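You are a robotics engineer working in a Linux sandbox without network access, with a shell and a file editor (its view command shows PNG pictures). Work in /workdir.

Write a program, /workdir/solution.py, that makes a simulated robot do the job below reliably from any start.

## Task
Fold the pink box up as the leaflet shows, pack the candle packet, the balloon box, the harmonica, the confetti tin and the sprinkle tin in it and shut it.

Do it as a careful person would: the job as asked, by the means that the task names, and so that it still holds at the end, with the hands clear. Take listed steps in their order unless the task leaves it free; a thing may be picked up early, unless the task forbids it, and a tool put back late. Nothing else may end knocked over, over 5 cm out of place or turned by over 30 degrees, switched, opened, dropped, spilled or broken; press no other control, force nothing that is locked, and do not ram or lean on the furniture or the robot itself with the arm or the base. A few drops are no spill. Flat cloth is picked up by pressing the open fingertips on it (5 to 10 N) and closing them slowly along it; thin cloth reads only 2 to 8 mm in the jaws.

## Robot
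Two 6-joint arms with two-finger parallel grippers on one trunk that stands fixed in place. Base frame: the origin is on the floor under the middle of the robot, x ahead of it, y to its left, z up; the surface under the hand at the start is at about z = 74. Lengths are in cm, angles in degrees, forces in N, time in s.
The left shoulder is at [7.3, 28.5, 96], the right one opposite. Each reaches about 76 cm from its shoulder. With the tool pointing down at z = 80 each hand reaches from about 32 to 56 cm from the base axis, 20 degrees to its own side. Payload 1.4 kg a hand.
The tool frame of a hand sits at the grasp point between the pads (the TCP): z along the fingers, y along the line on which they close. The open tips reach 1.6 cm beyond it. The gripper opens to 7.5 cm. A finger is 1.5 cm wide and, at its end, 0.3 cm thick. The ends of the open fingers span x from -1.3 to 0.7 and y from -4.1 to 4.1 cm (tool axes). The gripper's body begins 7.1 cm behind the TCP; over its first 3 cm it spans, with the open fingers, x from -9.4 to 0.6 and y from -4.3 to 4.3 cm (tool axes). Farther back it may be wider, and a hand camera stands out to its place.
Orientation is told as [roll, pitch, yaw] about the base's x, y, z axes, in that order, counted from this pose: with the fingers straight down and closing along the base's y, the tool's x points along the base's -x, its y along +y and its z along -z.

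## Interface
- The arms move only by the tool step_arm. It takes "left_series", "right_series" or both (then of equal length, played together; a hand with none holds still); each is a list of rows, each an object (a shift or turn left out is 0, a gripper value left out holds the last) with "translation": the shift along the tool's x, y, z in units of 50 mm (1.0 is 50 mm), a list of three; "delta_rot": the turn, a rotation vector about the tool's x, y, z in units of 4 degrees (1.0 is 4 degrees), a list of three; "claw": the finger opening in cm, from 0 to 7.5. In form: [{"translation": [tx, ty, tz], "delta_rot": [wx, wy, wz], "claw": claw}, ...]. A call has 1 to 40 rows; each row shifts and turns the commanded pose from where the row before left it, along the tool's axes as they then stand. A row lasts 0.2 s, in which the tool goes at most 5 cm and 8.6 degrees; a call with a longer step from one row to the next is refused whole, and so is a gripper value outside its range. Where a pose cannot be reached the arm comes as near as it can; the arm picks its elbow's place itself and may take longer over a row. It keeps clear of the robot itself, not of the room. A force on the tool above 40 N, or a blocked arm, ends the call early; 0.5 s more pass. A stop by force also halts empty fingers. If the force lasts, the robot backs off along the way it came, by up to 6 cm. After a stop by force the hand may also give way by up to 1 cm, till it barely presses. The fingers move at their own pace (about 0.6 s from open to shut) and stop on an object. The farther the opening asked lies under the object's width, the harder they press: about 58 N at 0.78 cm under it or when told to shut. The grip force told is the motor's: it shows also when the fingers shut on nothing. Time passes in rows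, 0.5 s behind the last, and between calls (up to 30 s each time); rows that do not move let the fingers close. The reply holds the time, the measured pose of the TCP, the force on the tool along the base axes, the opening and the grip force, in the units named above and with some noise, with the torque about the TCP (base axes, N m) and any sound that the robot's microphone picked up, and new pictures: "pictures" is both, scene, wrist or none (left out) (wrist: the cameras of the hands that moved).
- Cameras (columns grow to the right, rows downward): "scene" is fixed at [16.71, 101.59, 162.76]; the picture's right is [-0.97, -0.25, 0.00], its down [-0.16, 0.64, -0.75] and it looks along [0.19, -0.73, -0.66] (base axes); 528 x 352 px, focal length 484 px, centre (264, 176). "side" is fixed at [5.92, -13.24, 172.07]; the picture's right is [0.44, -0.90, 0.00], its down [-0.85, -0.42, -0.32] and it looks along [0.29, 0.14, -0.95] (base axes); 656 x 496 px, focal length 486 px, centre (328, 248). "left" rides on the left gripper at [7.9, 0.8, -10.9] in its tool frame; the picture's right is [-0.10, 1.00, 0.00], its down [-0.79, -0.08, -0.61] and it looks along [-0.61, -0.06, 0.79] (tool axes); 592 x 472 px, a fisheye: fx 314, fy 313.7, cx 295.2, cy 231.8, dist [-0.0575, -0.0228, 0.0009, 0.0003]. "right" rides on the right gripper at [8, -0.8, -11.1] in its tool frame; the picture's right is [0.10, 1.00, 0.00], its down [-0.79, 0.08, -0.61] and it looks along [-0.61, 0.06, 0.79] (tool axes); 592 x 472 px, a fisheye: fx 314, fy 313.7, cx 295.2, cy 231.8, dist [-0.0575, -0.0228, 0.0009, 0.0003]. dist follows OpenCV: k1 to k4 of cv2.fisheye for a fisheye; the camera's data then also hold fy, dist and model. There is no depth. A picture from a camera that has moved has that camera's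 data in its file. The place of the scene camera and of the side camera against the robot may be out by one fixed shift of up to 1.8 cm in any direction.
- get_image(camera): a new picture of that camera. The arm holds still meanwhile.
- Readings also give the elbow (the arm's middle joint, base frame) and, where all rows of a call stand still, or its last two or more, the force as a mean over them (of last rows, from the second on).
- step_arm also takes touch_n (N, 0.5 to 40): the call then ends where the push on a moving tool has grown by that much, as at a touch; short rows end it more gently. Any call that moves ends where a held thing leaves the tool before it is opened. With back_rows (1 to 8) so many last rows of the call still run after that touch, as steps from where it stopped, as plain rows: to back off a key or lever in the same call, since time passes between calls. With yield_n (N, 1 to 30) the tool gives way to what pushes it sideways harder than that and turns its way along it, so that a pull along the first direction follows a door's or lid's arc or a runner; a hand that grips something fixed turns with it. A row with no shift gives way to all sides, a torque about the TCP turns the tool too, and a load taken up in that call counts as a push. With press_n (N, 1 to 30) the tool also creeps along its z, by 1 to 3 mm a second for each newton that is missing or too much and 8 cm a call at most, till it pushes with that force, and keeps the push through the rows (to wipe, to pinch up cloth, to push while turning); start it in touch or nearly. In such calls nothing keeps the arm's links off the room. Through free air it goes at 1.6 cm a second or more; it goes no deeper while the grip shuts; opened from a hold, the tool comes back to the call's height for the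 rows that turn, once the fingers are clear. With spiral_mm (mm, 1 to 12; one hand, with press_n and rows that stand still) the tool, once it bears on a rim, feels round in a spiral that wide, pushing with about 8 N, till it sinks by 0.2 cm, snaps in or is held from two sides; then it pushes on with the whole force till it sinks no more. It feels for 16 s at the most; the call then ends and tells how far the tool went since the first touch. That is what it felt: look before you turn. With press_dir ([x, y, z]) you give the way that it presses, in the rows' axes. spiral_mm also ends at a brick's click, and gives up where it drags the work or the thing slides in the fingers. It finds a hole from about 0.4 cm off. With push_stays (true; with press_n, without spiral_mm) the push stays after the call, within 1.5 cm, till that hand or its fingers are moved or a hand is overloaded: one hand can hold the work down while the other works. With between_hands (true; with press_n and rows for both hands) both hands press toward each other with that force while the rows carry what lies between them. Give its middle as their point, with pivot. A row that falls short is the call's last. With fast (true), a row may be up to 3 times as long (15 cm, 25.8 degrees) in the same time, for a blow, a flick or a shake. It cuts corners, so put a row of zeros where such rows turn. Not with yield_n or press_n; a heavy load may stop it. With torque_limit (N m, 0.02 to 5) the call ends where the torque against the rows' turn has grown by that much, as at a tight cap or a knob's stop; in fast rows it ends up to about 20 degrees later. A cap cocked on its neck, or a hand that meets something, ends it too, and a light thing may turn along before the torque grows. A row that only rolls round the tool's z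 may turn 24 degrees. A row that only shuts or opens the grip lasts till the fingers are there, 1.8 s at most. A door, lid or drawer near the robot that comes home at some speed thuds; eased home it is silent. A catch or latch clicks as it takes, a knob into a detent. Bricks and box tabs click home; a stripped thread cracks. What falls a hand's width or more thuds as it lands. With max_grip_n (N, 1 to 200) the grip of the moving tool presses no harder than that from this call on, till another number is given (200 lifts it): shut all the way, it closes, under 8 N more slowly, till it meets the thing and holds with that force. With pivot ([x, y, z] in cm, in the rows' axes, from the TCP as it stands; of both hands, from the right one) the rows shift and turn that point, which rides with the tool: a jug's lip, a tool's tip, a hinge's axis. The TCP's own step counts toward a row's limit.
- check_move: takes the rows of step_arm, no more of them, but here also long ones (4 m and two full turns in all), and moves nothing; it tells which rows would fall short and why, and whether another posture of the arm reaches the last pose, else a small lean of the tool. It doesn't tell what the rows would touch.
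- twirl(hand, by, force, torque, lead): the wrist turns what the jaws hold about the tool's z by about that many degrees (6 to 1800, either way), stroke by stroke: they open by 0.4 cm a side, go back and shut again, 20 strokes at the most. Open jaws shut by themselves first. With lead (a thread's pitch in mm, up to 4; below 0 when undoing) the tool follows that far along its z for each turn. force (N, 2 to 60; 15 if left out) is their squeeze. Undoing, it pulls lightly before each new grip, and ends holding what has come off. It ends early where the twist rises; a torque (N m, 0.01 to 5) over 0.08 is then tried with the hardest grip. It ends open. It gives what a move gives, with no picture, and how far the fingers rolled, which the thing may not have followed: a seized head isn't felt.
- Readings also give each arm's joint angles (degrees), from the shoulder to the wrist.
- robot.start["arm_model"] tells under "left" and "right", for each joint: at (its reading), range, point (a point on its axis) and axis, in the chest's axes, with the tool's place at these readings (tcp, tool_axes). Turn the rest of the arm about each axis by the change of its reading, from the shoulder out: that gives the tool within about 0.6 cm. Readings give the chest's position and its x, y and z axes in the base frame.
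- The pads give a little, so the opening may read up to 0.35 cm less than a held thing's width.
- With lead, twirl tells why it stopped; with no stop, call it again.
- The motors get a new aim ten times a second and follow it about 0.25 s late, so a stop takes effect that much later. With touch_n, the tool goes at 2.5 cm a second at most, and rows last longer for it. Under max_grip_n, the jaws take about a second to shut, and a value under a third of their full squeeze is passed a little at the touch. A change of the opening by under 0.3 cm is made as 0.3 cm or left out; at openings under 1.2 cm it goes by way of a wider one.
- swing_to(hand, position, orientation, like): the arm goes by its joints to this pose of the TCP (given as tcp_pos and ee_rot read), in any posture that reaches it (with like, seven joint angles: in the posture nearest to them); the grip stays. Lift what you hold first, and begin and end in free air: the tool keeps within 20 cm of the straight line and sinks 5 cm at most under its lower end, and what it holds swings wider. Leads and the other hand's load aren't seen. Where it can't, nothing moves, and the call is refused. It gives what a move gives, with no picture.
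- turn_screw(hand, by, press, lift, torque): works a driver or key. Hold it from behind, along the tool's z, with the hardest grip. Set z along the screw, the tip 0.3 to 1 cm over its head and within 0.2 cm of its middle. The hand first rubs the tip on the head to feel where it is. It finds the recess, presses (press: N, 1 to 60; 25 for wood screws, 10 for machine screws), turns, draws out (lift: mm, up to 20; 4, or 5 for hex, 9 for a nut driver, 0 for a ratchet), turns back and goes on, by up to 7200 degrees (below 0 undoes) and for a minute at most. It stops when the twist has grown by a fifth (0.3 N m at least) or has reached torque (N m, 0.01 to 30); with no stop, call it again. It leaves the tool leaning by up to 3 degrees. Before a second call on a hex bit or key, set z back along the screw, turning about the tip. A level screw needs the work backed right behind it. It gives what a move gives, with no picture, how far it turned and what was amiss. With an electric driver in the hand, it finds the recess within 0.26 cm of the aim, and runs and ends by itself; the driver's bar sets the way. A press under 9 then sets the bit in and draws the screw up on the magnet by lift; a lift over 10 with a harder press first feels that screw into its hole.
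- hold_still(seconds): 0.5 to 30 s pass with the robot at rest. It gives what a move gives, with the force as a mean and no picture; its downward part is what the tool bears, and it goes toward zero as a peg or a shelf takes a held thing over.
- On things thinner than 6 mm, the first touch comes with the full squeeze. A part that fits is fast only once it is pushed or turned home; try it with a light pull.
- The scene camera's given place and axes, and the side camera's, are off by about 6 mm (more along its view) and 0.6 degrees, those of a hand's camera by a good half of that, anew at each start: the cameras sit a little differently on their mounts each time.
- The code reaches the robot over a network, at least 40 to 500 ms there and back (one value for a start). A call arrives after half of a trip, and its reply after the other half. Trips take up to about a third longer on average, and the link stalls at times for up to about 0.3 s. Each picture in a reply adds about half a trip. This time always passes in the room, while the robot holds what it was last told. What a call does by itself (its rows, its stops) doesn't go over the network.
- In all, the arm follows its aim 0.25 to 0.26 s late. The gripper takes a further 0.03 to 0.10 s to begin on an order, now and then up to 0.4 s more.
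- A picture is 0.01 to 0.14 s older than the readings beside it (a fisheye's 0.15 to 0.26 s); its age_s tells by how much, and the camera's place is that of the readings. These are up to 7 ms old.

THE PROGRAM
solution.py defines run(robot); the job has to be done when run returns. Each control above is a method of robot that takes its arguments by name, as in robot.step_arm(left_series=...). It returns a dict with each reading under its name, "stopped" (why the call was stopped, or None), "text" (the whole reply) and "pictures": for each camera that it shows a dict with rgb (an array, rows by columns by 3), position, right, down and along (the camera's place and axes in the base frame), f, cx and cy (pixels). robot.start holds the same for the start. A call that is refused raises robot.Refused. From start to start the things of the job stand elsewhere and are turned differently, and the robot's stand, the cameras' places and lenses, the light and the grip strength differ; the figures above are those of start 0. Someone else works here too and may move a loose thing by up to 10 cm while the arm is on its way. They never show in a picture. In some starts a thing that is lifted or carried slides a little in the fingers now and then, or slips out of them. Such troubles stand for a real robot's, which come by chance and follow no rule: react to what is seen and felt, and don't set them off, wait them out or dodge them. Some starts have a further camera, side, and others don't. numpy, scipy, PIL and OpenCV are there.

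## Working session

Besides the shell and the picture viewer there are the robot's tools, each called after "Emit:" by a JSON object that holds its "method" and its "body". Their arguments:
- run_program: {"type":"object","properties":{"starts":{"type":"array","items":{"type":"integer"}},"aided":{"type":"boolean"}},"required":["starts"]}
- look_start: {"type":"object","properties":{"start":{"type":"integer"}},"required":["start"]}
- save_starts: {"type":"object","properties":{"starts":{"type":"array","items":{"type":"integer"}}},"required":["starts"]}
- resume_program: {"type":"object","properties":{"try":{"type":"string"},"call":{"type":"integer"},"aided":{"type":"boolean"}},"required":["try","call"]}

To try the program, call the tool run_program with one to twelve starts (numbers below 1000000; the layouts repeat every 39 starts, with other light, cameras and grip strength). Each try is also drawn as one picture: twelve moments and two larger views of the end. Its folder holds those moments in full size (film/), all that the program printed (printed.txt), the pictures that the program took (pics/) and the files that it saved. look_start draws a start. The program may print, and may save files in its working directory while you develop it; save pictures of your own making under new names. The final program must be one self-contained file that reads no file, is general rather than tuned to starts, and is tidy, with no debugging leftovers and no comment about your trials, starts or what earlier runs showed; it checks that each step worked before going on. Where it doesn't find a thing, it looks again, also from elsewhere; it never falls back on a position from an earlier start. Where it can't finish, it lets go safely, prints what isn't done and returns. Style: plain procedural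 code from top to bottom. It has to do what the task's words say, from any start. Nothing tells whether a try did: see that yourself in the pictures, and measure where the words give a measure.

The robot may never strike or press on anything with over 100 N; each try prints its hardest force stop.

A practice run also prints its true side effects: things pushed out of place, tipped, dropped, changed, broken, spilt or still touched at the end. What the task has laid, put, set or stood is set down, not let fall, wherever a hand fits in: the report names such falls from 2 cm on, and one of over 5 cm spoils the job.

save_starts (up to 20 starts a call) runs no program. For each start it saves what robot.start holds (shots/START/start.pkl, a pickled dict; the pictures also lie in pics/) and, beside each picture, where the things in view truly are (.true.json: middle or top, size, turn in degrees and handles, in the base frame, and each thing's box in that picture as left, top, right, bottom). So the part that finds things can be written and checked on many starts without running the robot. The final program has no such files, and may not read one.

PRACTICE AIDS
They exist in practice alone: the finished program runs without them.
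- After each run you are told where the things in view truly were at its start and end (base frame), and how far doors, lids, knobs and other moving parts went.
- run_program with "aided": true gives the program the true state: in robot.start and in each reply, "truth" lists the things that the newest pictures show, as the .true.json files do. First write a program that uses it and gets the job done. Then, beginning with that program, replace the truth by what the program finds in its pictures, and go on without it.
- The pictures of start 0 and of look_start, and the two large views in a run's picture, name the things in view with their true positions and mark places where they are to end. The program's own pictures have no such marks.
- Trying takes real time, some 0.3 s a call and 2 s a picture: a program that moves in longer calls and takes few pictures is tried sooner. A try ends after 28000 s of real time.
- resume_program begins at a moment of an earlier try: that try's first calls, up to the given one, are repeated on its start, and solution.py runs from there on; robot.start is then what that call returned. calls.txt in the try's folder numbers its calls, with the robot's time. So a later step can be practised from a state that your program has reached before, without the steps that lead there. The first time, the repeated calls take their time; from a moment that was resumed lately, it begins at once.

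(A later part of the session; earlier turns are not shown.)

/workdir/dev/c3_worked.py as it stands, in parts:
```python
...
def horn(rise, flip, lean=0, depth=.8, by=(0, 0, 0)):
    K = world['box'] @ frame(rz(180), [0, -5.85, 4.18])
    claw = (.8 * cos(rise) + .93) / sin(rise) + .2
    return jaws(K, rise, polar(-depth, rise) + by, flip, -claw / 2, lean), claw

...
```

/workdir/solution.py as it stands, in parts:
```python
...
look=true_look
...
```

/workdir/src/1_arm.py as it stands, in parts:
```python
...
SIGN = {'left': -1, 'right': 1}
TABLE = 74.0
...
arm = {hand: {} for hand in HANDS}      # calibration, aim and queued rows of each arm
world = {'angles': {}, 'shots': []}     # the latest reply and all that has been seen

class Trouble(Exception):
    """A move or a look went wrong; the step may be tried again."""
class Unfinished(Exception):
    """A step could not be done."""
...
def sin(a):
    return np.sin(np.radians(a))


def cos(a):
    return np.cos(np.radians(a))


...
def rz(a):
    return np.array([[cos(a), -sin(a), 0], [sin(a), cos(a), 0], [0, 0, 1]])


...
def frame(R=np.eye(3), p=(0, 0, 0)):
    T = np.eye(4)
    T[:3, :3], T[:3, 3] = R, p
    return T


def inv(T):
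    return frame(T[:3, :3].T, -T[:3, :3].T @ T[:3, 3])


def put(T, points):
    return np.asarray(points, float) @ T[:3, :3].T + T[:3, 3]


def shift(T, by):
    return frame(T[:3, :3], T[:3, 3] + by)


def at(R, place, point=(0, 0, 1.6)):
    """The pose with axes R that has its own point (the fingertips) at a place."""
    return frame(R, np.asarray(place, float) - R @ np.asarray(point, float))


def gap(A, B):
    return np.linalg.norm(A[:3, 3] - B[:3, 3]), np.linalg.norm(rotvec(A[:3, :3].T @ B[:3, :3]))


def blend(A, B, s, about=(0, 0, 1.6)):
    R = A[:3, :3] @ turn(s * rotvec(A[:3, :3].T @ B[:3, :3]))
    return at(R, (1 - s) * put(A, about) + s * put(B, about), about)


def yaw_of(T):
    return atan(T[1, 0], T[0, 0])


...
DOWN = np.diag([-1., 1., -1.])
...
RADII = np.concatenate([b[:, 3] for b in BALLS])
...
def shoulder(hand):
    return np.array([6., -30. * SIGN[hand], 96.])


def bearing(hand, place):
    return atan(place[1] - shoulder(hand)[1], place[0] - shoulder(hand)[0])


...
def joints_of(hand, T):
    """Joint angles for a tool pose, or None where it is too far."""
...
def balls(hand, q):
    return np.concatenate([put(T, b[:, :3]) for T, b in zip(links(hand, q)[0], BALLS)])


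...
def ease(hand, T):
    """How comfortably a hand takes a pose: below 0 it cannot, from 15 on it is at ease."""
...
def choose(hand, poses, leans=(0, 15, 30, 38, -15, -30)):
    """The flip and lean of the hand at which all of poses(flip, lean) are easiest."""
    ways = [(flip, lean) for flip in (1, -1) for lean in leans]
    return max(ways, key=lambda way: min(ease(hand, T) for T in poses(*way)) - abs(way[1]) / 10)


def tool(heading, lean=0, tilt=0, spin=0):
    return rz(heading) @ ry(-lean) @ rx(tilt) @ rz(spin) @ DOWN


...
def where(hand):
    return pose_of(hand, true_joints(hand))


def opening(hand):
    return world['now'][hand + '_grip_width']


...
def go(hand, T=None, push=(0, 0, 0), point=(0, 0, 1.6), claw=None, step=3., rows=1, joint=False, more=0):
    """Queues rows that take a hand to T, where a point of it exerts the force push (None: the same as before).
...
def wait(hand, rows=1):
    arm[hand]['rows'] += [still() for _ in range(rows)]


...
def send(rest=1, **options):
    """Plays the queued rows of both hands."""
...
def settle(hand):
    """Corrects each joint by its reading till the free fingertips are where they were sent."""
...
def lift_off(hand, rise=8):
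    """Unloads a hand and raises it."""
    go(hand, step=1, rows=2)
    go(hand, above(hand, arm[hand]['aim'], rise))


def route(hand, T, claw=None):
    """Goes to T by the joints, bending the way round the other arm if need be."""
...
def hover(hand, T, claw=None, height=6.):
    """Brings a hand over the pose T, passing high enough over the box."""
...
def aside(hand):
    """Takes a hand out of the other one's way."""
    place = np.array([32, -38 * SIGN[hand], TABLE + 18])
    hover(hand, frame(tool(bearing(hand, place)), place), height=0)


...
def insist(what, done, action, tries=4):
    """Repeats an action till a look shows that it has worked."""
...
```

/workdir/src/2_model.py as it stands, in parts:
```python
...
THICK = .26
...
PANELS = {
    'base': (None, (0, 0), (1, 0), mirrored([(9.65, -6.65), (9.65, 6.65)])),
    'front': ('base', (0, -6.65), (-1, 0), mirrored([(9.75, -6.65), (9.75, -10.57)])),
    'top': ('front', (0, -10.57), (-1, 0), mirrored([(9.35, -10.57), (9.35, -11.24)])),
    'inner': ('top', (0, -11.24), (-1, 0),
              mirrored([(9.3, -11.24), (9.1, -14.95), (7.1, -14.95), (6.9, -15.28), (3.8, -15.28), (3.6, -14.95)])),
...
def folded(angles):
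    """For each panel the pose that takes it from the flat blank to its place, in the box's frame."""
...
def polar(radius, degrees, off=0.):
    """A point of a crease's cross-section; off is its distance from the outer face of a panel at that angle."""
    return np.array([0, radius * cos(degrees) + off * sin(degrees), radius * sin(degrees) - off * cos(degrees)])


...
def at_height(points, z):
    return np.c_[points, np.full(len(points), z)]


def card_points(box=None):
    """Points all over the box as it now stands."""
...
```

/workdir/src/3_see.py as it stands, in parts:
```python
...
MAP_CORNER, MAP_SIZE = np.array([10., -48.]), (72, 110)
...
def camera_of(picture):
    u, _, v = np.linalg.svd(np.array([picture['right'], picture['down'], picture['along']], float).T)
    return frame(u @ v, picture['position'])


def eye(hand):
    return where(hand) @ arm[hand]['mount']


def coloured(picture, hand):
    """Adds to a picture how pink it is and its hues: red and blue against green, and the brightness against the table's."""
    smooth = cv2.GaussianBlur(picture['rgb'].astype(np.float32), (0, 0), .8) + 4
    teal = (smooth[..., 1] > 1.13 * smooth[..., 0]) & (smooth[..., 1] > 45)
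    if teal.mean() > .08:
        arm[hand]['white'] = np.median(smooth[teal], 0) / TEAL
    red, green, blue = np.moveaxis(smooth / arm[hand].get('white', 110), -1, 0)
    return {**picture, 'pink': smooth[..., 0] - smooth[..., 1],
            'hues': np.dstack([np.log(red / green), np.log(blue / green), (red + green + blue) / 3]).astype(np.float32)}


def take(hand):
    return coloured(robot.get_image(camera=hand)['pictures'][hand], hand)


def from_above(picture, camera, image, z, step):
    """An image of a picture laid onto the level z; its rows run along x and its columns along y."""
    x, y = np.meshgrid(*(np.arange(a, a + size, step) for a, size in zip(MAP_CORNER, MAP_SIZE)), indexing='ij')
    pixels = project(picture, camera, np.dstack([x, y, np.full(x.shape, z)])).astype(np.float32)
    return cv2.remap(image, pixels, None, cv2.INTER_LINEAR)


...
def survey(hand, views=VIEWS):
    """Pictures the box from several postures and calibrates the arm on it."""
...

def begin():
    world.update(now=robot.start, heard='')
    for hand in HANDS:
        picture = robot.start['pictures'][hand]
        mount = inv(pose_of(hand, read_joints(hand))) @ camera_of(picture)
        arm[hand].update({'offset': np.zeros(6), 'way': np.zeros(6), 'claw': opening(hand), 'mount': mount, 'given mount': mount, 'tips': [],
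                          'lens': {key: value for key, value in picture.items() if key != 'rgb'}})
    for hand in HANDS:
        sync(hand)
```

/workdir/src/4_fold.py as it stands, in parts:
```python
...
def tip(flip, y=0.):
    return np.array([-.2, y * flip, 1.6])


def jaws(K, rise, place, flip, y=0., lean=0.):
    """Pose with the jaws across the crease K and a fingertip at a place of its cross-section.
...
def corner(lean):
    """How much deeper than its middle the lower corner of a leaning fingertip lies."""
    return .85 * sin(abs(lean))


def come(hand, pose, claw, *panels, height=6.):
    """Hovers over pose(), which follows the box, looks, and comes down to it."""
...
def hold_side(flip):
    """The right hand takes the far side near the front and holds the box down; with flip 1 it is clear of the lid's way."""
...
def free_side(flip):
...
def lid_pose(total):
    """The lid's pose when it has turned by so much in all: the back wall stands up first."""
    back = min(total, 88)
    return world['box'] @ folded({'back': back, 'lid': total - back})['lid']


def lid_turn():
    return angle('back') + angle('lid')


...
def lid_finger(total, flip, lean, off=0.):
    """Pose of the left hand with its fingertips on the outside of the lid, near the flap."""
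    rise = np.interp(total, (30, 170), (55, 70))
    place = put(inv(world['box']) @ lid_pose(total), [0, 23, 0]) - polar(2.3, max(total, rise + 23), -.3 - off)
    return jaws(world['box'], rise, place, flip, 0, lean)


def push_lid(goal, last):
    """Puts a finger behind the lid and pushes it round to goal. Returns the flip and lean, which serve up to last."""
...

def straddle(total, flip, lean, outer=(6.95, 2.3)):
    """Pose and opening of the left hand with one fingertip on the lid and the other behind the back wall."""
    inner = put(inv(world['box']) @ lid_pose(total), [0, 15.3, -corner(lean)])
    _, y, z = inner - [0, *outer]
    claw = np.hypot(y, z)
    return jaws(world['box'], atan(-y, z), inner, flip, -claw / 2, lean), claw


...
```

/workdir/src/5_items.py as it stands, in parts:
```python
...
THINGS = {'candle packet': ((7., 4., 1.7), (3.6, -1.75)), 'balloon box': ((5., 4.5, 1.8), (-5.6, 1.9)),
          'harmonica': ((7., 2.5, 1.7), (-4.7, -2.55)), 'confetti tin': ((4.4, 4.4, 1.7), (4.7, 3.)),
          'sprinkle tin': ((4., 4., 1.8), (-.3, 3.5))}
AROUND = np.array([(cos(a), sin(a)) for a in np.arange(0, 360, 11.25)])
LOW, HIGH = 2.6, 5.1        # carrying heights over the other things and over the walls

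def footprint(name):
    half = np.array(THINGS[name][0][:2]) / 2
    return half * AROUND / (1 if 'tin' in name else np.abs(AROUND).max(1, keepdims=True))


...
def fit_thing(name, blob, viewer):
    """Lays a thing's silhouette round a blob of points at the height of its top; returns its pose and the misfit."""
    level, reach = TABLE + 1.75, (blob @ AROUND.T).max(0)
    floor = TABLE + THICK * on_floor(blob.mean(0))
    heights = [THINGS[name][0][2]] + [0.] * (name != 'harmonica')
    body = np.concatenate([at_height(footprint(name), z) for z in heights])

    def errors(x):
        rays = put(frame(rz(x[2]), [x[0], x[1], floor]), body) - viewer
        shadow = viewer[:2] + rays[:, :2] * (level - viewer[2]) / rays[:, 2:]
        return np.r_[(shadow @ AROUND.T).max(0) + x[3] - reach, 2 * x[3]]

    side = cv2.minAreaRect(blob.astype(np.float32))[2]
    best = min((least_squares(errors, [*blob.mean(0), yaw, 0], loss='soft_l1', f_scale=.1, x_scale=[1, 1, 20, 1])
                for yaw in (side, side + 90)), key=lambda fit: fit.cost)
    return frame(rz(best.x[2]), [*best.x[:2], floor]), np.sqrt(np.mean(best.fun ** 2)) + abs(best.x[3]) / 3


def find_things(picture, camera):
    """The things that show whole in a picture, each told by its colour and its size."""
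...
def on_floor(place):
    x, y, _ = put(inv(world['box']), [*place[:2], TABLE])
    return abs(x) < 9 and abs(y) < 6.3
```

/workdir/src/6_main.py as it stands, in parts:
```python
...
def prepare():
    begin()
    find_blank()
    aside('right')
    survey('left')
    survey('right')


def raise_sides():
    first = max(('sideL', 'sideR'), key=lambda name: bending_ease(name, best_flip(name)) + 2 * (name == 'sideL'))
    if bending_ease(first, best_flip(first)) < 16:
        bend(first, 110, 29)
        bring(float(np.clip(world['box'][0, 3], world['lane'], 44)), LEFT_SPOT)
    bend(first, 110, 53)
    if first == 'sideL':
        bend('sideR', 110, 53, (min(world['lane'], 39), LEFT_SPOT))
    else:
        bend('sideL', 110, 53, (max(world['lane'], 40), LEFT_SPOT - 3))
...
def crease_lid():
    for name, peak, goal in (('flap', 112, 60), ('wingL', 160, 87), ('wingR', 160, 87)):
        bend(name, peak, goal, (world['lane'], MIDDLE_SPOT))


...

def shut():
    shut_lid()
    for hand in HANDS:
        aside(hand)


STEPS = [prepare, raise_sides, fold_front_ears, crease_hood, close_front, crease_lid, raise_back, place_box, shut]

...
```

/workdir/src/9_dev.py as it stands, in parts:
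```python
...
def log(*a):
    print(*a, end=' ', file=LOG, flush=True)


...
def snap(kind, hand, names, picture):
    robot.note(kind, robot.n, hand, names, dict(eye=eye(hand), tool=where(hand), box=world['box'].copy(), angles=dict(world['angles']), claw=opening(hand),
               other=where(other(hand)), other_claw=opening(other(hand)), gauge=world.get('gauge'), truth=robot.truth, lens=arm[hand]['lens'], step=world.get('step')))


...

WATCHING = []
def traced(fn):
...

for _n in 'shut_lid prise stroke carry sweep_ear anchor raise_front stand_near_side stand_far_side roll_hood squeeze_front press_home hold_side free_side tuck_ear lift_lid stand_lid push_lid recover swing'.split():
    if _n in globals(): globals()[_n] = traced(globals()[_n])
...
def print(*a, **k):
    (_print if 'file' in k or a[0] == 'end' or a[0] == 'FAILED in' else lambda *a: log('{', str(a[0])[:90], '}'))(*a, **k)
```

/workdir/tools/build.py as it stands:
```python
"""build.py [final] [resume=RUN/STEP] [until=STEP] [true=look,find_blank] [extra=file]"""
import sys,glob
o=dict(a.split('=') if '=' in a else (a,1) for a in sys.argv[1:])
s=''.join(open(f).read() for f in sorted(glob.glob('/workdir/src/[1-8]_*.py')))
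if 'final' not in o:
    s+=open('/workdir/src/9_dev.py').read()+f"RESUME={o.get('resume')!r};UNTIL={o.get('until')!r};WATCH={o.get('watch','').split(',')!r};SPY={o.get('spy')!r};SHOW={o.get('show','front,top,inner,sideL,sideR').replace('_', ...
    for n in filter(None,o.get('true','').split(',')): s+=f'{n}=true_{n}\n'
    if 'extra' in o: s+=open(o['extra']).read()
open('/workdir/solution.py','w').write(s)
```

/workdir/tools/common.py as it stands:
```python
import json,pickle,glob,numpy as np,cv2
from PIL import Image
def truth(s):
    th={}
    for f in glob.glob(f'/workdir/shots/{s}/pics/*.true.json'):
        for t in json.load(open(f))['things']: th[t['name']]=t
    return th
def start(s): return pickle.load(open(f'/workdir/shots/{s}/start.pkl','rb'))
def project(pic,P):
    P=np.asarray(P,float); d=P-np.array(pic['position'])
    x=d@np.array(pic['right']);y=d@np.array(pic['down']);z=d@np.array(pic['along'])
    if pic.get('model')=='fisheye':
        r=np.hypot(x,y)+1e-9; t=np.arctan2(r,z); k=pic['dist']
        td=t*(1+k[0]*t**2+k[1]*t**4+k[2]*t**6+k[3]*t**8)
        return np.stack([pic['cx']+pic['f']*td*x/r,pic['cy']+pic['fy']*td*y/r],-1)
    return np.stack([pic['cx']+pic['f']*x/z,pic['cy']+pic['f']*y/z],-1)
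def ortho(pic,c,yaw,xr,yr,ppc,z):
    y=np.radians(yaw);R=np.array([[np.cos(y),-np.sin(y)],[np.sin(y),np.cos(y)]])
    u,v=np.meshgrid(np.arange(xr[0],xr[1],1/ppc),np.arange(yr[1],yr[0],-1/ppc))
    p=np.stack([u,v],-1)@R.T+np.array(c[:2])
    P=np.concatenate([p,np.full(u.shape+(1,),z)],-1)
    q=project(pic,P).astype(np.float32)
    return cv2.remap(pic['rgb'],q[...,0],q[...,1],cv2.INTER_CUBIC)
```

```bash
cd /workdir; cat tools/maps.py; cat tools/mont.py; python tools/mont.py 2 1 shots/1/pics/000_scene.png shots/1/pics/000_left.png shots/1/pics/000_right.png shots/23/pics/000_left.png; ls shots/1/pics
```

```text
import sys;sys.path.insert(0,'tools')
from common import *
ims=[]
for s in map(int,sys.argv[1:]):
    st=start(s);P=st['pictures']
    a=ortho(P['side'],(0,0),-90,(-75,50),(0,95),3,74);b=ortho(P['scene'],(0,0),-90,(-75,50),(0,95),3,74)
    im=np.where((a.sum(2)==0)[...,None],b,a).copy()
    for x in range(0,100,20): cv2.line(im,(0,(95-x)*3),(375,(95-x)*3),(255,255,0),1) if x in(20,60) else 0
    for y in(-30,30): cv2.circle(im,((75-y)*3,89*3),4,(255,0,0),-1)
    cv2.putText(im,str(s),(5,20),0,.7,(255,255,255),2);ims.append(im)
Image.fromarray(np.vstack([np.hstack(ims[i:i+4]) for i in range(0,len(ims),4)])).save('tmp/a.png')
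import sys,glob,os
from PIL import Image,ImageDraw
def mont(files,cols,out='/workdir/tmp/a.png',scale=1.0,crop=None):
    ims=[Image.open(f).convert('RGB') for f in files]
    if crop: ims=[i.crop(crop) for i in ims]
    ims=[i.resize((int(i.width*scale),int(i.height*scale)),Image.LANCZOS) for i in ims]
    w=max(i.width for i in ims);h=max(i.height for i in ims)
    W=Image.new('RGB',(w*cols,h*((len(ims)+cols-1)//cols)))
    for k,(i,f) in enumerate(zip(ims,files)):
        ImageDraw.Draw(i).text((3,3),os.path.basename(f),fill=(255,255,0));W.paste(i,(w*(k%cols),h*(k//cols)))
    W.save(out)
if __name__=='__main__':
    mont(sys.argv[3:],int(sys.argv[1]),scale=float(sys.argv[2]))
000_left.json
000_left.png
000_left.true.json
000_right.json
000_right.png
000_right.true.json
000_scene.json
000_scene.png
000_scene.true.json
000_side.json
000_side.png
000_side.true.json
```

View /workdir/tmp/a.png

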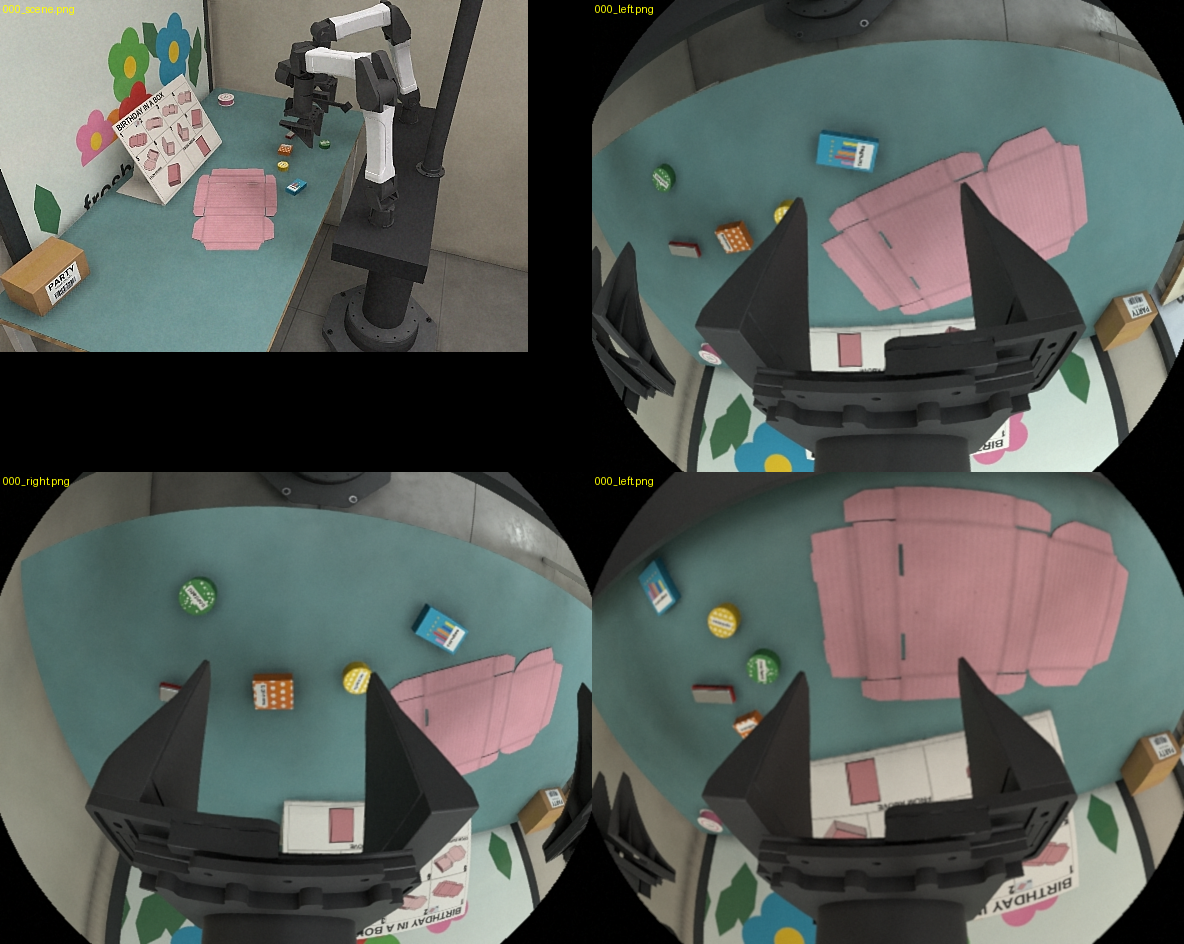

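```bash
cd /workdir; python - <<'E'
s=open('src/4_fold.py').read()
i=s.index('def straddle(')
s=s[:i]+'''def horn(rise, flip, depth=.8, by=(0, 0, 0)):
    """Pose and opening of the right hand with its inner finger hooked over the front wall like a shoehorn."""
    claw = (.8 * cos(rise) + .93) / sin(rise) + .2
    return jaws(world['box'] @ frame(rz(180), [0, -5.85, 4.18]), rise, polar(-depth, rise) + by, flip, -claw / 2), claw


def hook_front():
    flip, _ = choose('right', lambda flip, _: [horn(38, flip)[0], horn(68, flip)[0]], (0,))
    come('right', lambda: horn(38, flip, by=(0, 3, 1.5))[0], horn(38, flip)[1], height=3)
    go('right', horn(38, flip, by=(0, .7, .4))[0], step=1)
    settle('right')
    go('right', horn(38, flip, by=(0, -.3, .3))[0], step=.4)
    send()
    world['box'] = shift(world['box'], .15 * world['box'][:3, 1])
    go('right', horn(38, flip)[0], rows=3)
    send()
    return flip


def shut_lid():
    """The left hand lowers the lid while the right one guides the flap in behind the front wall."""
    def lower(total, down, back=.3, rows=3):
        go('left', shift(lid_finger(total, *way), back * world['box'][:3, 1]), push=[0, 0, -down], step=.8, rows=rows)
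        send()

    hold_side(1)
    way = push_lid(142, 175)
    free_side(1)
    lower(150, 1, 0)
    world['angles'].update(back=86, lid=64)
    flip = hook_front()
    lower(156, 1, 0)
    for rise in (48, 58, 68):
        pose, claw = horn(rise, flip)
        go('right', pose, claw=claw, step=.5, rows=3)
        send()
    for total in (158, 163, 168, 172, 174):
        lower(total, 2.5)
    go('right', horn(60, flip, depth=-.7)[0], claw=2.2, step=.5, rows=4)
    go('right', horn(60, flip, depth=-4)[0])
    send()
    for total, down in ((180, 3), (180, 7), (180, 0), (177, 0), (172, 0), (165, 0), (155, 0), (135, 0), (115, 0), (95, 0)):
        lower(total, down, rows=2)
    go('left', lid_finger(95, *way, 3))
    lift_off('left')
    go('right', claw=7.5)
    lift_off('right', 5)
    look('right', 'back', 'lid')
'''
s=s.replace('''    rise = np.interp(total, (30, 170), (55, 70))
    place = put(inv(world['box']) @ lid_pose(total), [0, 23, 0]) - polar(2.3, max(total, rise + 23), -.3 - off)
''','''    rise, inward = np.interp(total, (30, 170), (55, 63)), np.interp(total, (100, 140), (2.3, 3))
    place = put(inv(world['box']) @ lid_pose(total), [0, 23, 0]) - polar(inward, max(total, rise + 23), -.3 - off)
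''')
open('src/4_fold.py','w').write(s)

s=open('src/3_see.py').read()
s=s.replace("'pink': smooth[..., 0] - smooth[..., 1],","'pink': smooth[..., 0] - smooth[..., 1], 'teal': teal.astype(np.float32),")
s=s.replace('''def begin():''','''def overview(hand, x, y, lean):
    """A picture from high above a place."""
    place = np.array([x, y, TABLE + 19])
    poses = [at(tool(bearing(hand, place), more), place) for more in range(lean, 60, 4)]
    route(hand, next((T for T in poses if ease(hand, T) > 3), poses[0]), 7.5)
    send(rest=2)
    return take(hand)


def match_box(picture, camera, box, turns):
    """Lays the model, turned by each of some angles, over the picture; returns how well it fits at best and where."""
    step, half, fits = .5, 56, []
    evidence = np.clip(picture['pink'] / 20, -1, 1) * (picture['teal'] + (picture['pink'] > 15))
    seen = np.pad(from_above(picture, camera, evidence, TABLE, step), half)
    poses = folded(world['angles'])
    for by in turns:
        T, model = box @ frame(rz(by)), np.zeros((2 * half + 1, 2 * half + 1), np.uint8)
        for name, panel in PANELS.items():
            rays = put(T @ poses[name], at_height(panel[3], THICK)) - camera[:3, 3]
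            shadow = camera[:2, 3] + rays[:, :2] * (TABLE - camera[2, 3]) / np.minimum(rays[:, 2:], -3)
            cv2.fillPoly(model, [np.round((shadow - box[:2, 3]) / step + half).astype(np.int32)[:, ::-1]], 1)
        rim = cv2.dilate(model, np.ones((13, 13), np.uint8)) - model
        score = cv2.matchTemplate(seen, model.astype(np.float32) - rim, cv2.TM_CCORR) / (model.sum() + rim.sum())
        cell = np.unravel_index(score.argmax(), score.shape)
        fits.append((score.max(), frame(T[:3, :3], [*(MAP_CORNER + step * np.array(cell)), TABLE])))
    return max(fits, key=lambda fit: fit[0])


def find_blank():
    """Finds the flat blank roughly."""
    fits = []
    for view in ((42, 20, 20), (34, 25, 0), (45, 8, 25), (50, 30, 30)):
        picture = overview('left', *view)
        fits.append(match_box(picture, eye('left'), frame(p=[40, 20, TABLE]), range(0, 360, 4)))
        if fits[-1][0] > .75:
            break
    score, world['box'] = max(fits, key=lambda fit: fit[0])
    world['places'] = [world['box']]
    if score < .45:
        raise Unfinished('finding the blank')


def begin():''')
open('src/3_see.py','w').write(s)

s=open('src/5_items.py').read()
s=s.replace("""    return frame(rz(best.x[2]), [*best.x[:2], floor]),""","""    yaw = 0 if 'tin' in name else (best.x[2] + 90) % 180 - 90
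    return frame(rz(yaw), [*best.x[:2], floor]),""")
s+='''

def note_things(picture, hand):
    """Notes the things that a picture shows and returns their names."""
    found = find_things(picture, eye(hand))
    for name, (T, _) in found.items():
        world['things'][name] = T
    return set(found)


def scan_table(wanted, least=1):
    """Pictures the table from one place after another till the wanted things are found; notes where the table is."""
    wanted, last = set(wanted), None
    for count, (hand, *view) in enumerate(SCANS, 1):
        if last and last != hand:
            aside(last)
        picture, last = overview(hand, *view), hand
        wanted -= note_things(picture, hand)
        world['table'] = np.maximum(world.get('table', 0), from_above(picture, eye(hand), picture['teal'], TABLE, 1.))
        if count >= least and not wanted:
            break
    aside(last)
    if wanted:
        raise Unfinished('finding the ' + ' and the '.join(wanted))


def table_room():
    """For each square centimetre of the map, how far it is from the table's edge and from all that stands on the table."""
    free = (world['table'] > .5).astype(np.uint8)
    for points in [card_points()] + [put(T, at_height(footprint(name), 0)) for name, T in world['things'].items()]:
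        hull = cv2.convexHull(np.round(points[:, :2] - MAP_CORNER).astype(np.int32)[:, ::-1])
        cv2.fillPoly(free, [hull], 1)
    free = cv2.morphologyEx(np.pad(free, 4), cv2.MORPH_CLOSE, np.ones((5, 5), np.uint8))
    return cv2.distanceTransform(free, cv2.DIST_L2, 5)[4:-4, 4:-4]


def room_at(x, y):
    return float(map_coordinates(world['room'], [[x - MAP_CORNER[0]], [y - MAP_CORNER[1]]], order=1)[0])


def holds(name, skews):
    """Ways to hold a thing, the plainest first: the tool's pose in the thing's frame and the width between the fingers."""
    length, width, _ = THINGS[name][0]
    axes = range(0, 360, 15) if 'tin' in name else (0, 180) if length > 6 else (0, 90, 180, 270)
    ways = [(axis, skew, lean, back) for axis in axes for skew in ((0,) if 'tin' in name else skews)
            for lean in (20, 28, 10, 0, 35, 42, 47, -15, -30) for back in (0, .6 if 'tin' in name else 1.2)]
    for axis, skew, lean, back in sorted(ways, key=lambda way: abs(way[1]) + abs(way[2] - 20) + 25 * way[3]):
        hold = at(tool(axis + skew, lean), [-back * cos(axis), -back * sin(axis), .25 + corner(lean)], tip(1))
        yield hold, (length if axis % 180 else width) / cos(skew) + 1.5 * sin(abs(skew))


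def obstacles(name):
    """Points of the raised card and of the other things."""
    card = card_points()
    return np.concatenate([card[card[:, 2] > TABLE + 1]] + [put(T, at_height(footprint(thing), z))
                          for thing, T in world['things'].items() if thing != name for z in (.9, 1.8)])


def free_at(hand, pose, claw, points, least):
    """Whether a hand reaches a pose with so much ease, and meets none of the points there."""
    if ease(hand, pose) < least or ease(hand, shift(pose, [0, 0, HIGH])) < least:
        return False
    x, y, z = put(inv(pose), points).T
    up, out = 1.6 - z, np.abs(y) - claw / 2
    fingers = np.max([-up, up - 8.7, -out, out - .3 - .42 * up, x - .7, -1.3 - up - x], 0)
    body = np.linalg.norm(balls(hand, joints_of(hand, pose))[7:-2, None] - points, axis=2) - RADII[7:-2, None]
    return min(fingers.min(), body.min()) > 0


def plan_move(name, T, targets, hand='right', skews=(0,), least=6, points=None):
    """A hold that serves where a thing lies and at one of the targets, given as places and headings of the hand; or None."""
    points = obstacles(name) if points is None else points
    for hold, width in holds(name, skews):
        start = T @ hold
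        if free_at(hand, start, min(7.5, width + (.9 if on_floor(T[:3, 3]) else 2)), points, least):
            for place, heading in targets:
                end = frame(rz(heading - yaw_of(hold @ frame(DOWN))), place) @ hold
                if free_at(hand, end, width + .3, points[:1] + 99 if on_floor(place) else points, least) and ease(hand, blend(start, end, .5)) > 0:
                    return hand, hold, width, end
    return None


def slot(name):
    """Where a thing belongs in the box, with the headings of the hand that leave the fingers room there."""
    place = put(world['box'], [*THINGS[name][1], THICK])
    return [(place, yaw_of(world['box']) + heading) for heading in ((75, 85, 65) if name == 'confetti tin' else (0,))]


def plan_staging(name):
    """A move that takes a thing to a free spot on the right, from where it can be packed."""
    spots = [np.array([x, y, TABLE]) for x in np.arange(26, 54, 2.) for y in np.arange(-38, -13, 2.) if room_at(x, y) > 5.5
             and all(np.hypot(x - T[0, 3], y - T[1, 3]) > 9 for thing, T in world['things'].items() if thing != name)]
    spots.sort(key=lambda place: abs(np.linalg.norm((place - shoulder('right'))[:2]) - 38) / 2 + np.linalg.norm(place - world['things'][name][:3, 3]) / 4)
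    for hand, least in (('right', 6), ('left', 6), ('right', 0), ('left', 0)):
        targets = [(place, bearing(hand, place) + more) for more in (0, 25, -25) for place in spots[::2]]
        plan = plan_move(name, world['things'][name], targets, hand, (0, 12, -12, 24, -24), least)
        if plan:
            return plan
    return None


def move_thing(name, planner):
    """Picks a thing up and sets it down as the planner says."""
    plan = planner()
    for attempt in range(4):
        if plan is None:
            raise Trouble(f'there is no way to take the {name}')
        hand, hold, width, end = plan
        start = world['things'][name] @ hold
        if attempt and gap(arm[hand]['aim'], shift(start, [0, 0, 5.5]))[0] < 2.5:
            break
        hover(hand, start, 7.5, 5.5)
        if name not in note_things(take(hand), hand):
            scan_table([name])
        plan = planner()
    else:
        raise Trouble(f'the {name} is not where it was seen')
    inside = on_floor(start[:3, 3])
    go(hand, shift(start, [0, 0, HIGH if inside else 2.2]), claw=min(7.5, width + (1 if inside else 2.4)))
    settle(hand)
    go(hand, start, step=.8)
    go(hand, claw=0)
    wait(hand, 5)
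    send(max_grip_n=12)
    if not THINGS[name][0][1] - .6 < opening(hand) < width + .5:
        raise Trouble(f'the {name} is not between the fingers')
    world['carrying'] = True
    go(hand, shift(start, [0, 0, HIGH if inside else LOW]), step=1.5)
    if on_floor(end[:3, 3]) and not inside:
        x, y, _ = put(inv(world['box']), end[:3, 3])
        go(hand, shift(end, world['box'][:3, :3] @ [0, -12.5 - y, LOW]), step=2.5)
        go(hand, shift(end, world['box'][:3, :3] @ [0, -11 - y, HIGH]), step=1.5)
    go(hand, shift(end, [0, 0, HIGH if inside or on_floor(end[:3, 3]) else LOW]), step=2.5)
    settle(hand)
    go(hand, end, step=.7)
    send(rest=2)
    world['carrying'] = False
    world['things'][name] = end @ inv(hold)
    go(hand, claw=opening(hand) + (.8 if on_floor(end[:3, 3]) else 2))
    wait(hand, 2)
    go(hand, shift(end, [0, 0, 2.2]), step=.8)
    go(hand, shift(end, [0, 0, 6.5]))
    go(hand, claw=7.5)
    wait(hand, 2)
    send(max_grip_n=200)
    note_things(take(hand), hand)
    if hand == 'left':
        aside(hand)


def clear_way():
    """Moves the things that lie where the box is to be folded."""
    def in_way():
        return sorted((name for name, T in world['things'].items() if T[1, 3] > -10.5), key=lambda name: world['things'][name][1, 3])

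    def action():
        name = next((name for name in in_way() if plan_staging(name)), in_way()[0])
        move_thing(name, lambda: plan_staging(name))

    insist('clearing the table', lambda: not in_way(), action, tries=9)
    aside('right')


def pack(name):
    def planner():
        return plan_move(name, world['things'][name], slot(name), least=3) or plan_staging(name)

    insist(f'packing the {name}', lambda: np.linalg.norm(world['things'][name][:3, 3] - slot(name)[0][0]) < 1.5,
           lambda: move_thing(name, planner), tries=5)
'''
s=s.replace("LOW, HIGH =","""SCANS = [('right', 46, -16, 22), ('right', 30, -24, 0), ('right', 50, 0, 32), ('left', 47, 22, 25), ('left', 30, 18, 0),
         ('left', 50, 5, 35), ('right', 32, -4, 0), ('right', 56, -28, 35), ('right', 42, -34, 10)]
LOW, HIGH =""")
open('src/5_items.py','w').write(s)

s=open('src/6_main.py').read()
s=s.replace('''    survey('right')


def raise_sides''','''    survey('right')
    scan_table(THINGS, 5)
    world['room'] = table_room()
    world['lane'] = choose_lane()


def choose_lane():
    """The x at which the box is folded: near 40, with room on the table all along."""
    return max(np.arange(36, 47.), key=lambda x: min(12, *(room_at(x + 3, y) for y in range(0, 44, 4))) - abs(x - 40) / 10)


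def raise_sides''')
s=s.replace("('flap', 112, 60)","('flap', 100, 46)")
s=s.replace('''def shut():
    shut_lid()
''','''def pack_all():
    for name in THINGS:
        pack(name)


def shut():
    insist('shutting the lid', lambda: lid_turn() > 170, shut_lid)
''')
s=s.replace("STEPS = [prepare, raise_sides,","STEPS = [prepare, clear_way, raise_sides,").replace("place_box, shut]","place_box, pack_all, shut]")
open('src/6_main.py','w').write(s)
s=open('src/1_arm.py').read()
s=s.replace("world = {'angles': {}, 'shots': []}     #","world = {'angles': {}, 'things': {}, 'shots': []}     #")
open('src/1_arm.py','w').write(s)
E
cat > tmp/fb.py <<'E'
import sys,time;sys.path.insert(0,'tools')
from common import *; from sol import M
for s in range(39):
    st=start(s);t0=time.time();p=M.coloured(st['pictures']['left'],'left');b=truth(s)['pink box']
    sc,T=M.match_box(p,M.camera_of(p),M.frame(p=[40,20,74]),range(0,360,4))
    print(s,'%.2f'%sc,T[:2,3]-b['centre'][:2],round((M.yaw_of(T)-b['yaw']+180)%360-180),end=' | ')
print(time.time()-t0)
E
python tmp/fb.py
```

```text
0 0.80 [-0.1  2.2] 0 | 1 0.79 [-0.7 -0.6] 3 | 2 0.70 [1.6 2.2] 6 | 3 0.80 [-3.   0.5] -1 | 4 0.83 [0.1 0. ] 2 | 5 0.76 [-0.9 -0.5] 1 | 6 0.73 [-1.6  2.8] 1 | 7 0.78 [-0.3 -0.2] 4 | 8 0.74 [-0.4 -0.6] 3 | 9 0.86 [ 0.5 -0.3] -1 | 10 0.75 [2.3 0.2] -5 | 11 0.80 [ 1.2 -0.8] 1 | 12 0.85 [-0.2  0. ] -2 | 13 0.79 [0.  0.6] -3 | 14 0.77 [-0.6 -0.9] -1 | 15 0.84 [ 0.7 -1. ] 0 | 16 0.83 [0.7 0.6] -2 | 17 0.82 [0.1 0.1] 6 | 18 0.87 [-0.6  0.9] 1 | 19 0.70 [-2.8 -0.2] -1 | 20 0.81 [ 0.  -0.8] 4 | 21 0.72 [-1.2  0.5] 2 | 22 0.89 [-1.   0.6] -2 | 23 0.85 [-2.2 -1. ] 3 | 24 0.78 [ 2.  -1.6] 2 | 25 0.83 [ 0.9 -0.7] -1 | 26 0.77 [-1.1  2.4] 0 | 27 0.60 [ 1.8 -4.4] -33 | 28 0.88 [-1.2 -0.7] 2 | 29 0.85 [ 1.4 -1. ] 1 | 30 0.90 [0.3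 0.9] -3 | 31 0.70 [-2.1  0.8] 0 | 32 0.80 [ 0.5 -0.3] 5 | 33 0.69 [0.  0.1] 2 | 34 0.83 [-0.6 -0.8] 2 | 35 0.81 [-0.2  0.8] 6 | 36 0.78 [-0.3  0.6] 2 | 37 0.76 [1.2 0. ] 5 | 38 0.83 [ 0.8 -2.3] 0 | 0.14117074012756348
```

```bash
cd /workdir; python - <<'E'
s=open('src/3_see.py').read()
i=s.index('def find_blank');j=s.index('def begin')
s=s[:i]+'''def find_blank():
    """Finds the flat blank roughly, and again from right above it."""
    box = frame(p=[44, 20, TABLE])
    for x, y in ((38, 20), (30, 30), (45, 5), (48, 35)):
        score, box = match_box(overview('left', x, y, 20), eye('left'), box, range(0, 360, 4))
        if score > .45:
            score, box = match_box(overview('left', box[0, 3] - 5, box[1, 3] + 4, 20), eye('left'), box, range(0, 360, 3))
        if score > .65:
            world.update(box=box, places=[box])
            return
    raise Unfinished('finding the blank')


'''+s[j:]
open('src/3_see.py','w').write(s)
E
cat > tmp/plan.py <<'E'
import sys,time;sys.path.insert(0,'tools')
from common import *; from sol import M
W=M.world
for s in map(int,sys.argv[1:]) if sys.argv[1:] else range(39):
    st=start(s);t0=time.time();T=truth(s);b=T['pink box']
    W.update(box=M.frame(M.rz(b['yaw']),[*b['centre'][:2],74]),angles={},table=0)
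    W['things']={n:M.frame(M.rz(0 if 'tin' in n else T[n]['yaw']+(n!='harmonica')*90),[*T[n]['centre'][:2],74]) for n in M.THINGS}
    for h in M.HANDS:
        pl=np.array([32,-38*M.SIGN[h],92]);M.arm[h]['aim']=M.frame(M.tool(M.bearing(h,pl)),pl)
    for c in st['pictures']:
        p=M.coloured(st['pictures'][c],'left');W['table']=np.maximum(W['table'],M.from_above(p,M.camera_of(p),p['teal'],74,1.))
    W['room']=M.table_room();lane=M.choose_lane();o=[f"lane {lane:.0f}({max(min(b['centre'][0]+3,40),37,b['centre'][0]-10.5):.0f}) r{min(M.room_at(lane+3,y) for y in range(0,44,4)):.0f}"]
    def do(n,pl):
        h,hold,w,end=pl;P=W['things'][n];W['things'][n]=end@M.inv(hold);lean=np.degrees(np.arccos(-hold[2,2]))
        o.append(f"{n[:3]}{'L' if h=='left' else ''}{'' if abs(lean-20)<1 else '%.0f'%lean}"+('' if M.on_floor(end[:3,3]) else '>%.0f,%.0f'%tuple(W['things'][n][:2,3])))
    for k in range(9):
        names=sorted((n for n,P in W['things'].items() if P[1,3]>-10.5),key=lambda n:W['things'][n][1,3])
        if not names: break
        for n in names:
            pl=M.plan_staging(n)
            if pl: do(n,pl);break
        else: o.append('STUCK'+str(names));break
    W['box']=M.frame(M.rz(10),[min(lane,42),2.5,74]);o.append('||')
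    W['angles']={'sideL':90,'sideR':90,'front':90,'top':90,'inner':90,'back':45,'lid':8,'flap':50,'wingL':90,'wingR':90,**{k+e:90 for k in('front ear','back ear') for e in 'LR'}}
    for n in M.THINGS:
        for k in range(4):
            pl=M.plan_move(n,W['things'][n],M.slot(n),least=3) or M.plan_staging(n)
            if not pl: o.append('NONE'+n);break
            do(n,pl)
            if M.on_floor(pl[3][:3,3]): break
        else: o.append('LOOP')
    print(s,' '.join(o),'%.0fs'%(time.time()-t0))
E
python tmp/plan.py
```

```text
0 lane 40(40) r20 || can0>42,-36 can bal har con spr 0s
1 lane 40(44) r20 spr>44,-32 can>34,-30 || can bal har con spr 0s
2 lane 43(43) r12 spr>44,-24 can42>44,-34 || can bal47>44,-34 bal har con spr 0s
3 lane 40(40) r22 bal>40,-14 har>44,-24 can35>50,-14 spr>44,-34 con>34,-28 || can bal har con spr 0s
4 lane 40(40) r20 spr>40,-14 can35>44,-24 har>44,-34 con>34,-22 || can bal har con spr 0s
5 lane 40(37) r18 con>44,-22 || can bal har con spr 0s
6 lane 41(40) r12 can>42,-16 con47>42,-26 || can bal28 har con spr 0s
7 lane 40(40) r19 har>44,-24 || can bal har con spr 0s
8 lane 42(40) r12 bal>40,-14 har28>44,-24 STUCK['sprinkle tin'] || can bal har con sprL47>44,-22 spr 0s
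9 lane 40(40) r19 spr>44,-32 con>34,-26 || can bal har con spr 0s
10 lane 40(40) r20 con>42,-18 can>32,-14 har>44,-28 spr>34,-24 bal47>52,-14 || can bal har con spr 0s
11 lane 40(42) r14 con28>42,-18 spr>44,-28 har>44,-38 STUCK['balloon box'] || can NONEballoon box har con spr 0s
12 lane 40(40) r17 con>44,-26 har>44,-36 can>52,-14 || can bal har con spr 0s
13 lane 40(38) r20 bal>42,-16 can>44,-26 con28>44,-36 har30>32,-14 || can bal har con spr 0s
14 lane 40(40) r22 con>42,-18 || can bal har con spr 0s
15 lane 40(40) r16 can>40,-14 bal>44,-24 spr>50,-14 con>44,-36 har>32,-20 || can bal har con spr 0s
16 lane 40(40) r20 con>40,-14 har>44,-34 bal28>34,-32 || can bal har con spr 0s
17 lane 40(40) r20 spr>32,-14 har10>36,-24 || can bal har con spr 0s
18 lane 40(40) r20 spr>34,-14 con28>46,-24 har47>44,-34 || can bal har con spr 0s
19 lane 40(40) r22 con>44,-22 can>44,-32 || can bal har con spr 0s
20 lane 40(40) r17 bal>42,-18 spr>44,-28 har>44,-38 con>34,-28 || can bal har con spr 0s
21 lane 40(40) r20 con>42,-16 can>44,-26 spr>32,-14 bal>44,-36 || can bal har con spr 0s
22 lane 40(40) r18 spr>44,-26 con>44,-36 har10>34,-28 || can bal har con spr 0s
23 lane 40(37) r13 || can30>38,-34 can bal har con spr 0s
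24 lane 40(40) r19 bal>42,-16 har>44,-26 spr28>52,-14 con>44,-36 || can bal har con spr 0s
25 lane 40(40) r20 har>40,-14 spr>44,-24 bal>50,-14 con28>44,-34 || can35>34,-22 can bal har con spr 0s
26 lane 40(40) r15 bal>44,-20 spr>44,-30 can47>52,-36 || can bal har con spr 0s
27 lane 40(42) r20 har>32,-14 || can bal har con spr 0s
28 lane 40(39) r16 bal>44,-26 spr>44,-36 con35>50,-18 || can bal har15 con spr 0s
29 lane 40(40) r13 spr28>46,-24 || can bal har con spr 0s
30 lane 39(39) r12 har30>32,-14 bal>46,-14 con>44,-30 spr47>38,-38 || can bal har con spr 1s
31 lane 40(43) r16 har>36,-14 bal35>44,-30 spr47>50,-38 || can bal har con spr 0s
32 lane 40(40) r15 || can bal har con spr 0s
33 lane 42(40) r12 spr47>40,-14 con35>44,-28 || can bal har28 con spr 0s
34 lane 40(40) r15 har>40,-14 con>44,-24 spr47>44,-34 || can bal28 har con spr 0s
35 lane 40(40) r19 || can bal har con spr 0s
36 lane 40(40) r17 con>42,-22 bal>44,-32 || can bal har con spr 0s
37 lane 40(40) r15 spr42>42,-20 con>38,-38 || can bal har con spr 0s
38 lane 40(40) r16 har>44,-26 spr>32,-14 || can bal har con28 spr 0s
```

```bash
cd /workdir; cat > tmp/r11.py <<'E'
import sys,time;sys.path.insert(0,'tools')
from common import *; from sol import M
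for h in M.HANDS:
    pl=np.array([32,-38*M.SIGN[h],92]);M.arm[h]['aim']=M.frame(M.tool(M.bearing(h,pl)),pl)
T=truth(11)['balloon box'];print(T['centre'])
for hd in (-17,0,7,22):
  for lean in (47,50,53):
    o=[]
    for back in (1.2,1.7):
        P=M.at(M.tool(hd,lean),[T['centre'][0]-back*M.cos(-17),T['centre'][1]-back*M.sin(-17),74.25+M.corner(lean)],M.tip(1));q=M.joints_of('right',P)
        o.append(None if q is None else (q,round((M.balls('right',q)[:-2,2]-M.RADII[:-2]).min()-74,1)))
    print(hd,lean,o)
E
python tmp/r11.py
```

```text
[71.6, -2.9, 74.9]
-17 47 [None, None]
-17 50 [None, None]
-17 53 [None, None]
0 47 [None, None]
0 50 [None, None]
0 53 [(array([ 27.6,  89.7,  18.8,  21.9, 111.7,  17.5]), -0.2), (array([ 28. ,  85.2,  28. ,  17.3, 112. ,  17.7]), -0.2)]
7 47 [None, None]
7 50 [None, (array([ 26.4,  86.6,  23.6,  21.5, 104.8,  12.8]), 0.5)]
7 53 [(array([ 26.3,  82.7,  33.6,  12.3, 105.3,  11.9]), -0.2), (array([ 26.7,  80.7,  37.8,  10.2, 105.6,  12.1]), -0.2)]
22 47 [None, None]
22 50 [(array([23.3, 83.9, 29.4, 16.7, 91. ,  0.8]), 0.5), (array([23.6, 81.3, 34.7, 13.9, 91.2,  1. ]), 0.5)]
22 53 [(array([23.3, 79.3, 41. ,  6.7, 91. ,  0.8]), -0.2), (array([23.6, 77.7, 44.4,  4.9, 91.3,  1. ]), -0.2)]
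```

```bash
cd /workdir; python - <<'E'
s=open('src/5_items.py').read()
s=s.replace("(20, 28, 10, 0, 35, 42, 47, -15, -30) for back in (0, .6 if 'tin' in name else 1.2)]","(20, 28, 10, 0, 35, 42, 47, 50, -15, -30) for back in (0, .6 if 'tin' in name else 1.3)]")
s=s.replace("(0, 12, -12, 24, -24)","(0, 12, -12, 22, -22, 32, -32)")
s=s.replace("""        return sorted((name for name, T in world['things'].items() if T[1, 3] > -10.5), key=lambda name: world['things'][name][1, 3])""",
"""        names = [name for name, T in world['things'].items() if T[1, 3] > -10.5]
        return sorted(names, key=lambda name: -np.linalg.norm(world['things'][name][:3, 3] - shoulder('right')))""")
open('src/5_items.py','w').write(s)
s=open('src/9_dev.py').read()
s=s.replace("push_lid recover swing'","push_lid recover swing move_thing scan_table hook_front'")
s=s.replace("WATCHING = []",'''_note_things = note_things
def note_things(picture, hand):
    snap('things', hand, (), picture) if 'box' in world else None
    before = dict(world['things']); r = _note_things(picture, hand); t = truth()
    if world['step'] != 'prepare':
        log('(' + ' '.join(f"{n[:3]}" + ('' if n not in t else '%.1f' % np.linalg.norm(world['things'][n][:2, 3] - put(world.get('gauge', np.eye(4)), t[n]['centre'])[:2])) for n in r) + ')')
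    return r


WATCHING = []''')
open('src/9_dev.py','w').write(s)
E
sed -i "s/key=lambda n:W\['things'\]\[n\]\[1,3\])/key=lambda n:-np.linalg.norm(W['things'][n][:3,3]-M.shoulder('right')))/" tmp/plan.py; python tmp/plan.py | grep -E "STUCK|NONE|LOOP|L[0-9>]|^(11|30|23) "; python tools/build.py true=look
```

```text
8 lane 42(40) r12 sprL47>44,-20 har28>44,-30 bal>50,-38 || can bal har con spr 0s
11 lane 40(42) r14 bal50>42,-18 con28>44,-28 har>44,-38 spr>34,-24 || can bal har con spr 0s
23 lane 40(37) r13 || canL47>30,-26 can bal har con spr 0s
30 lane 39(39) r12 con>46,-14 spr47>44,-30 bal>32,-14 har30>34,-30 || can bal har con spr 1s
```

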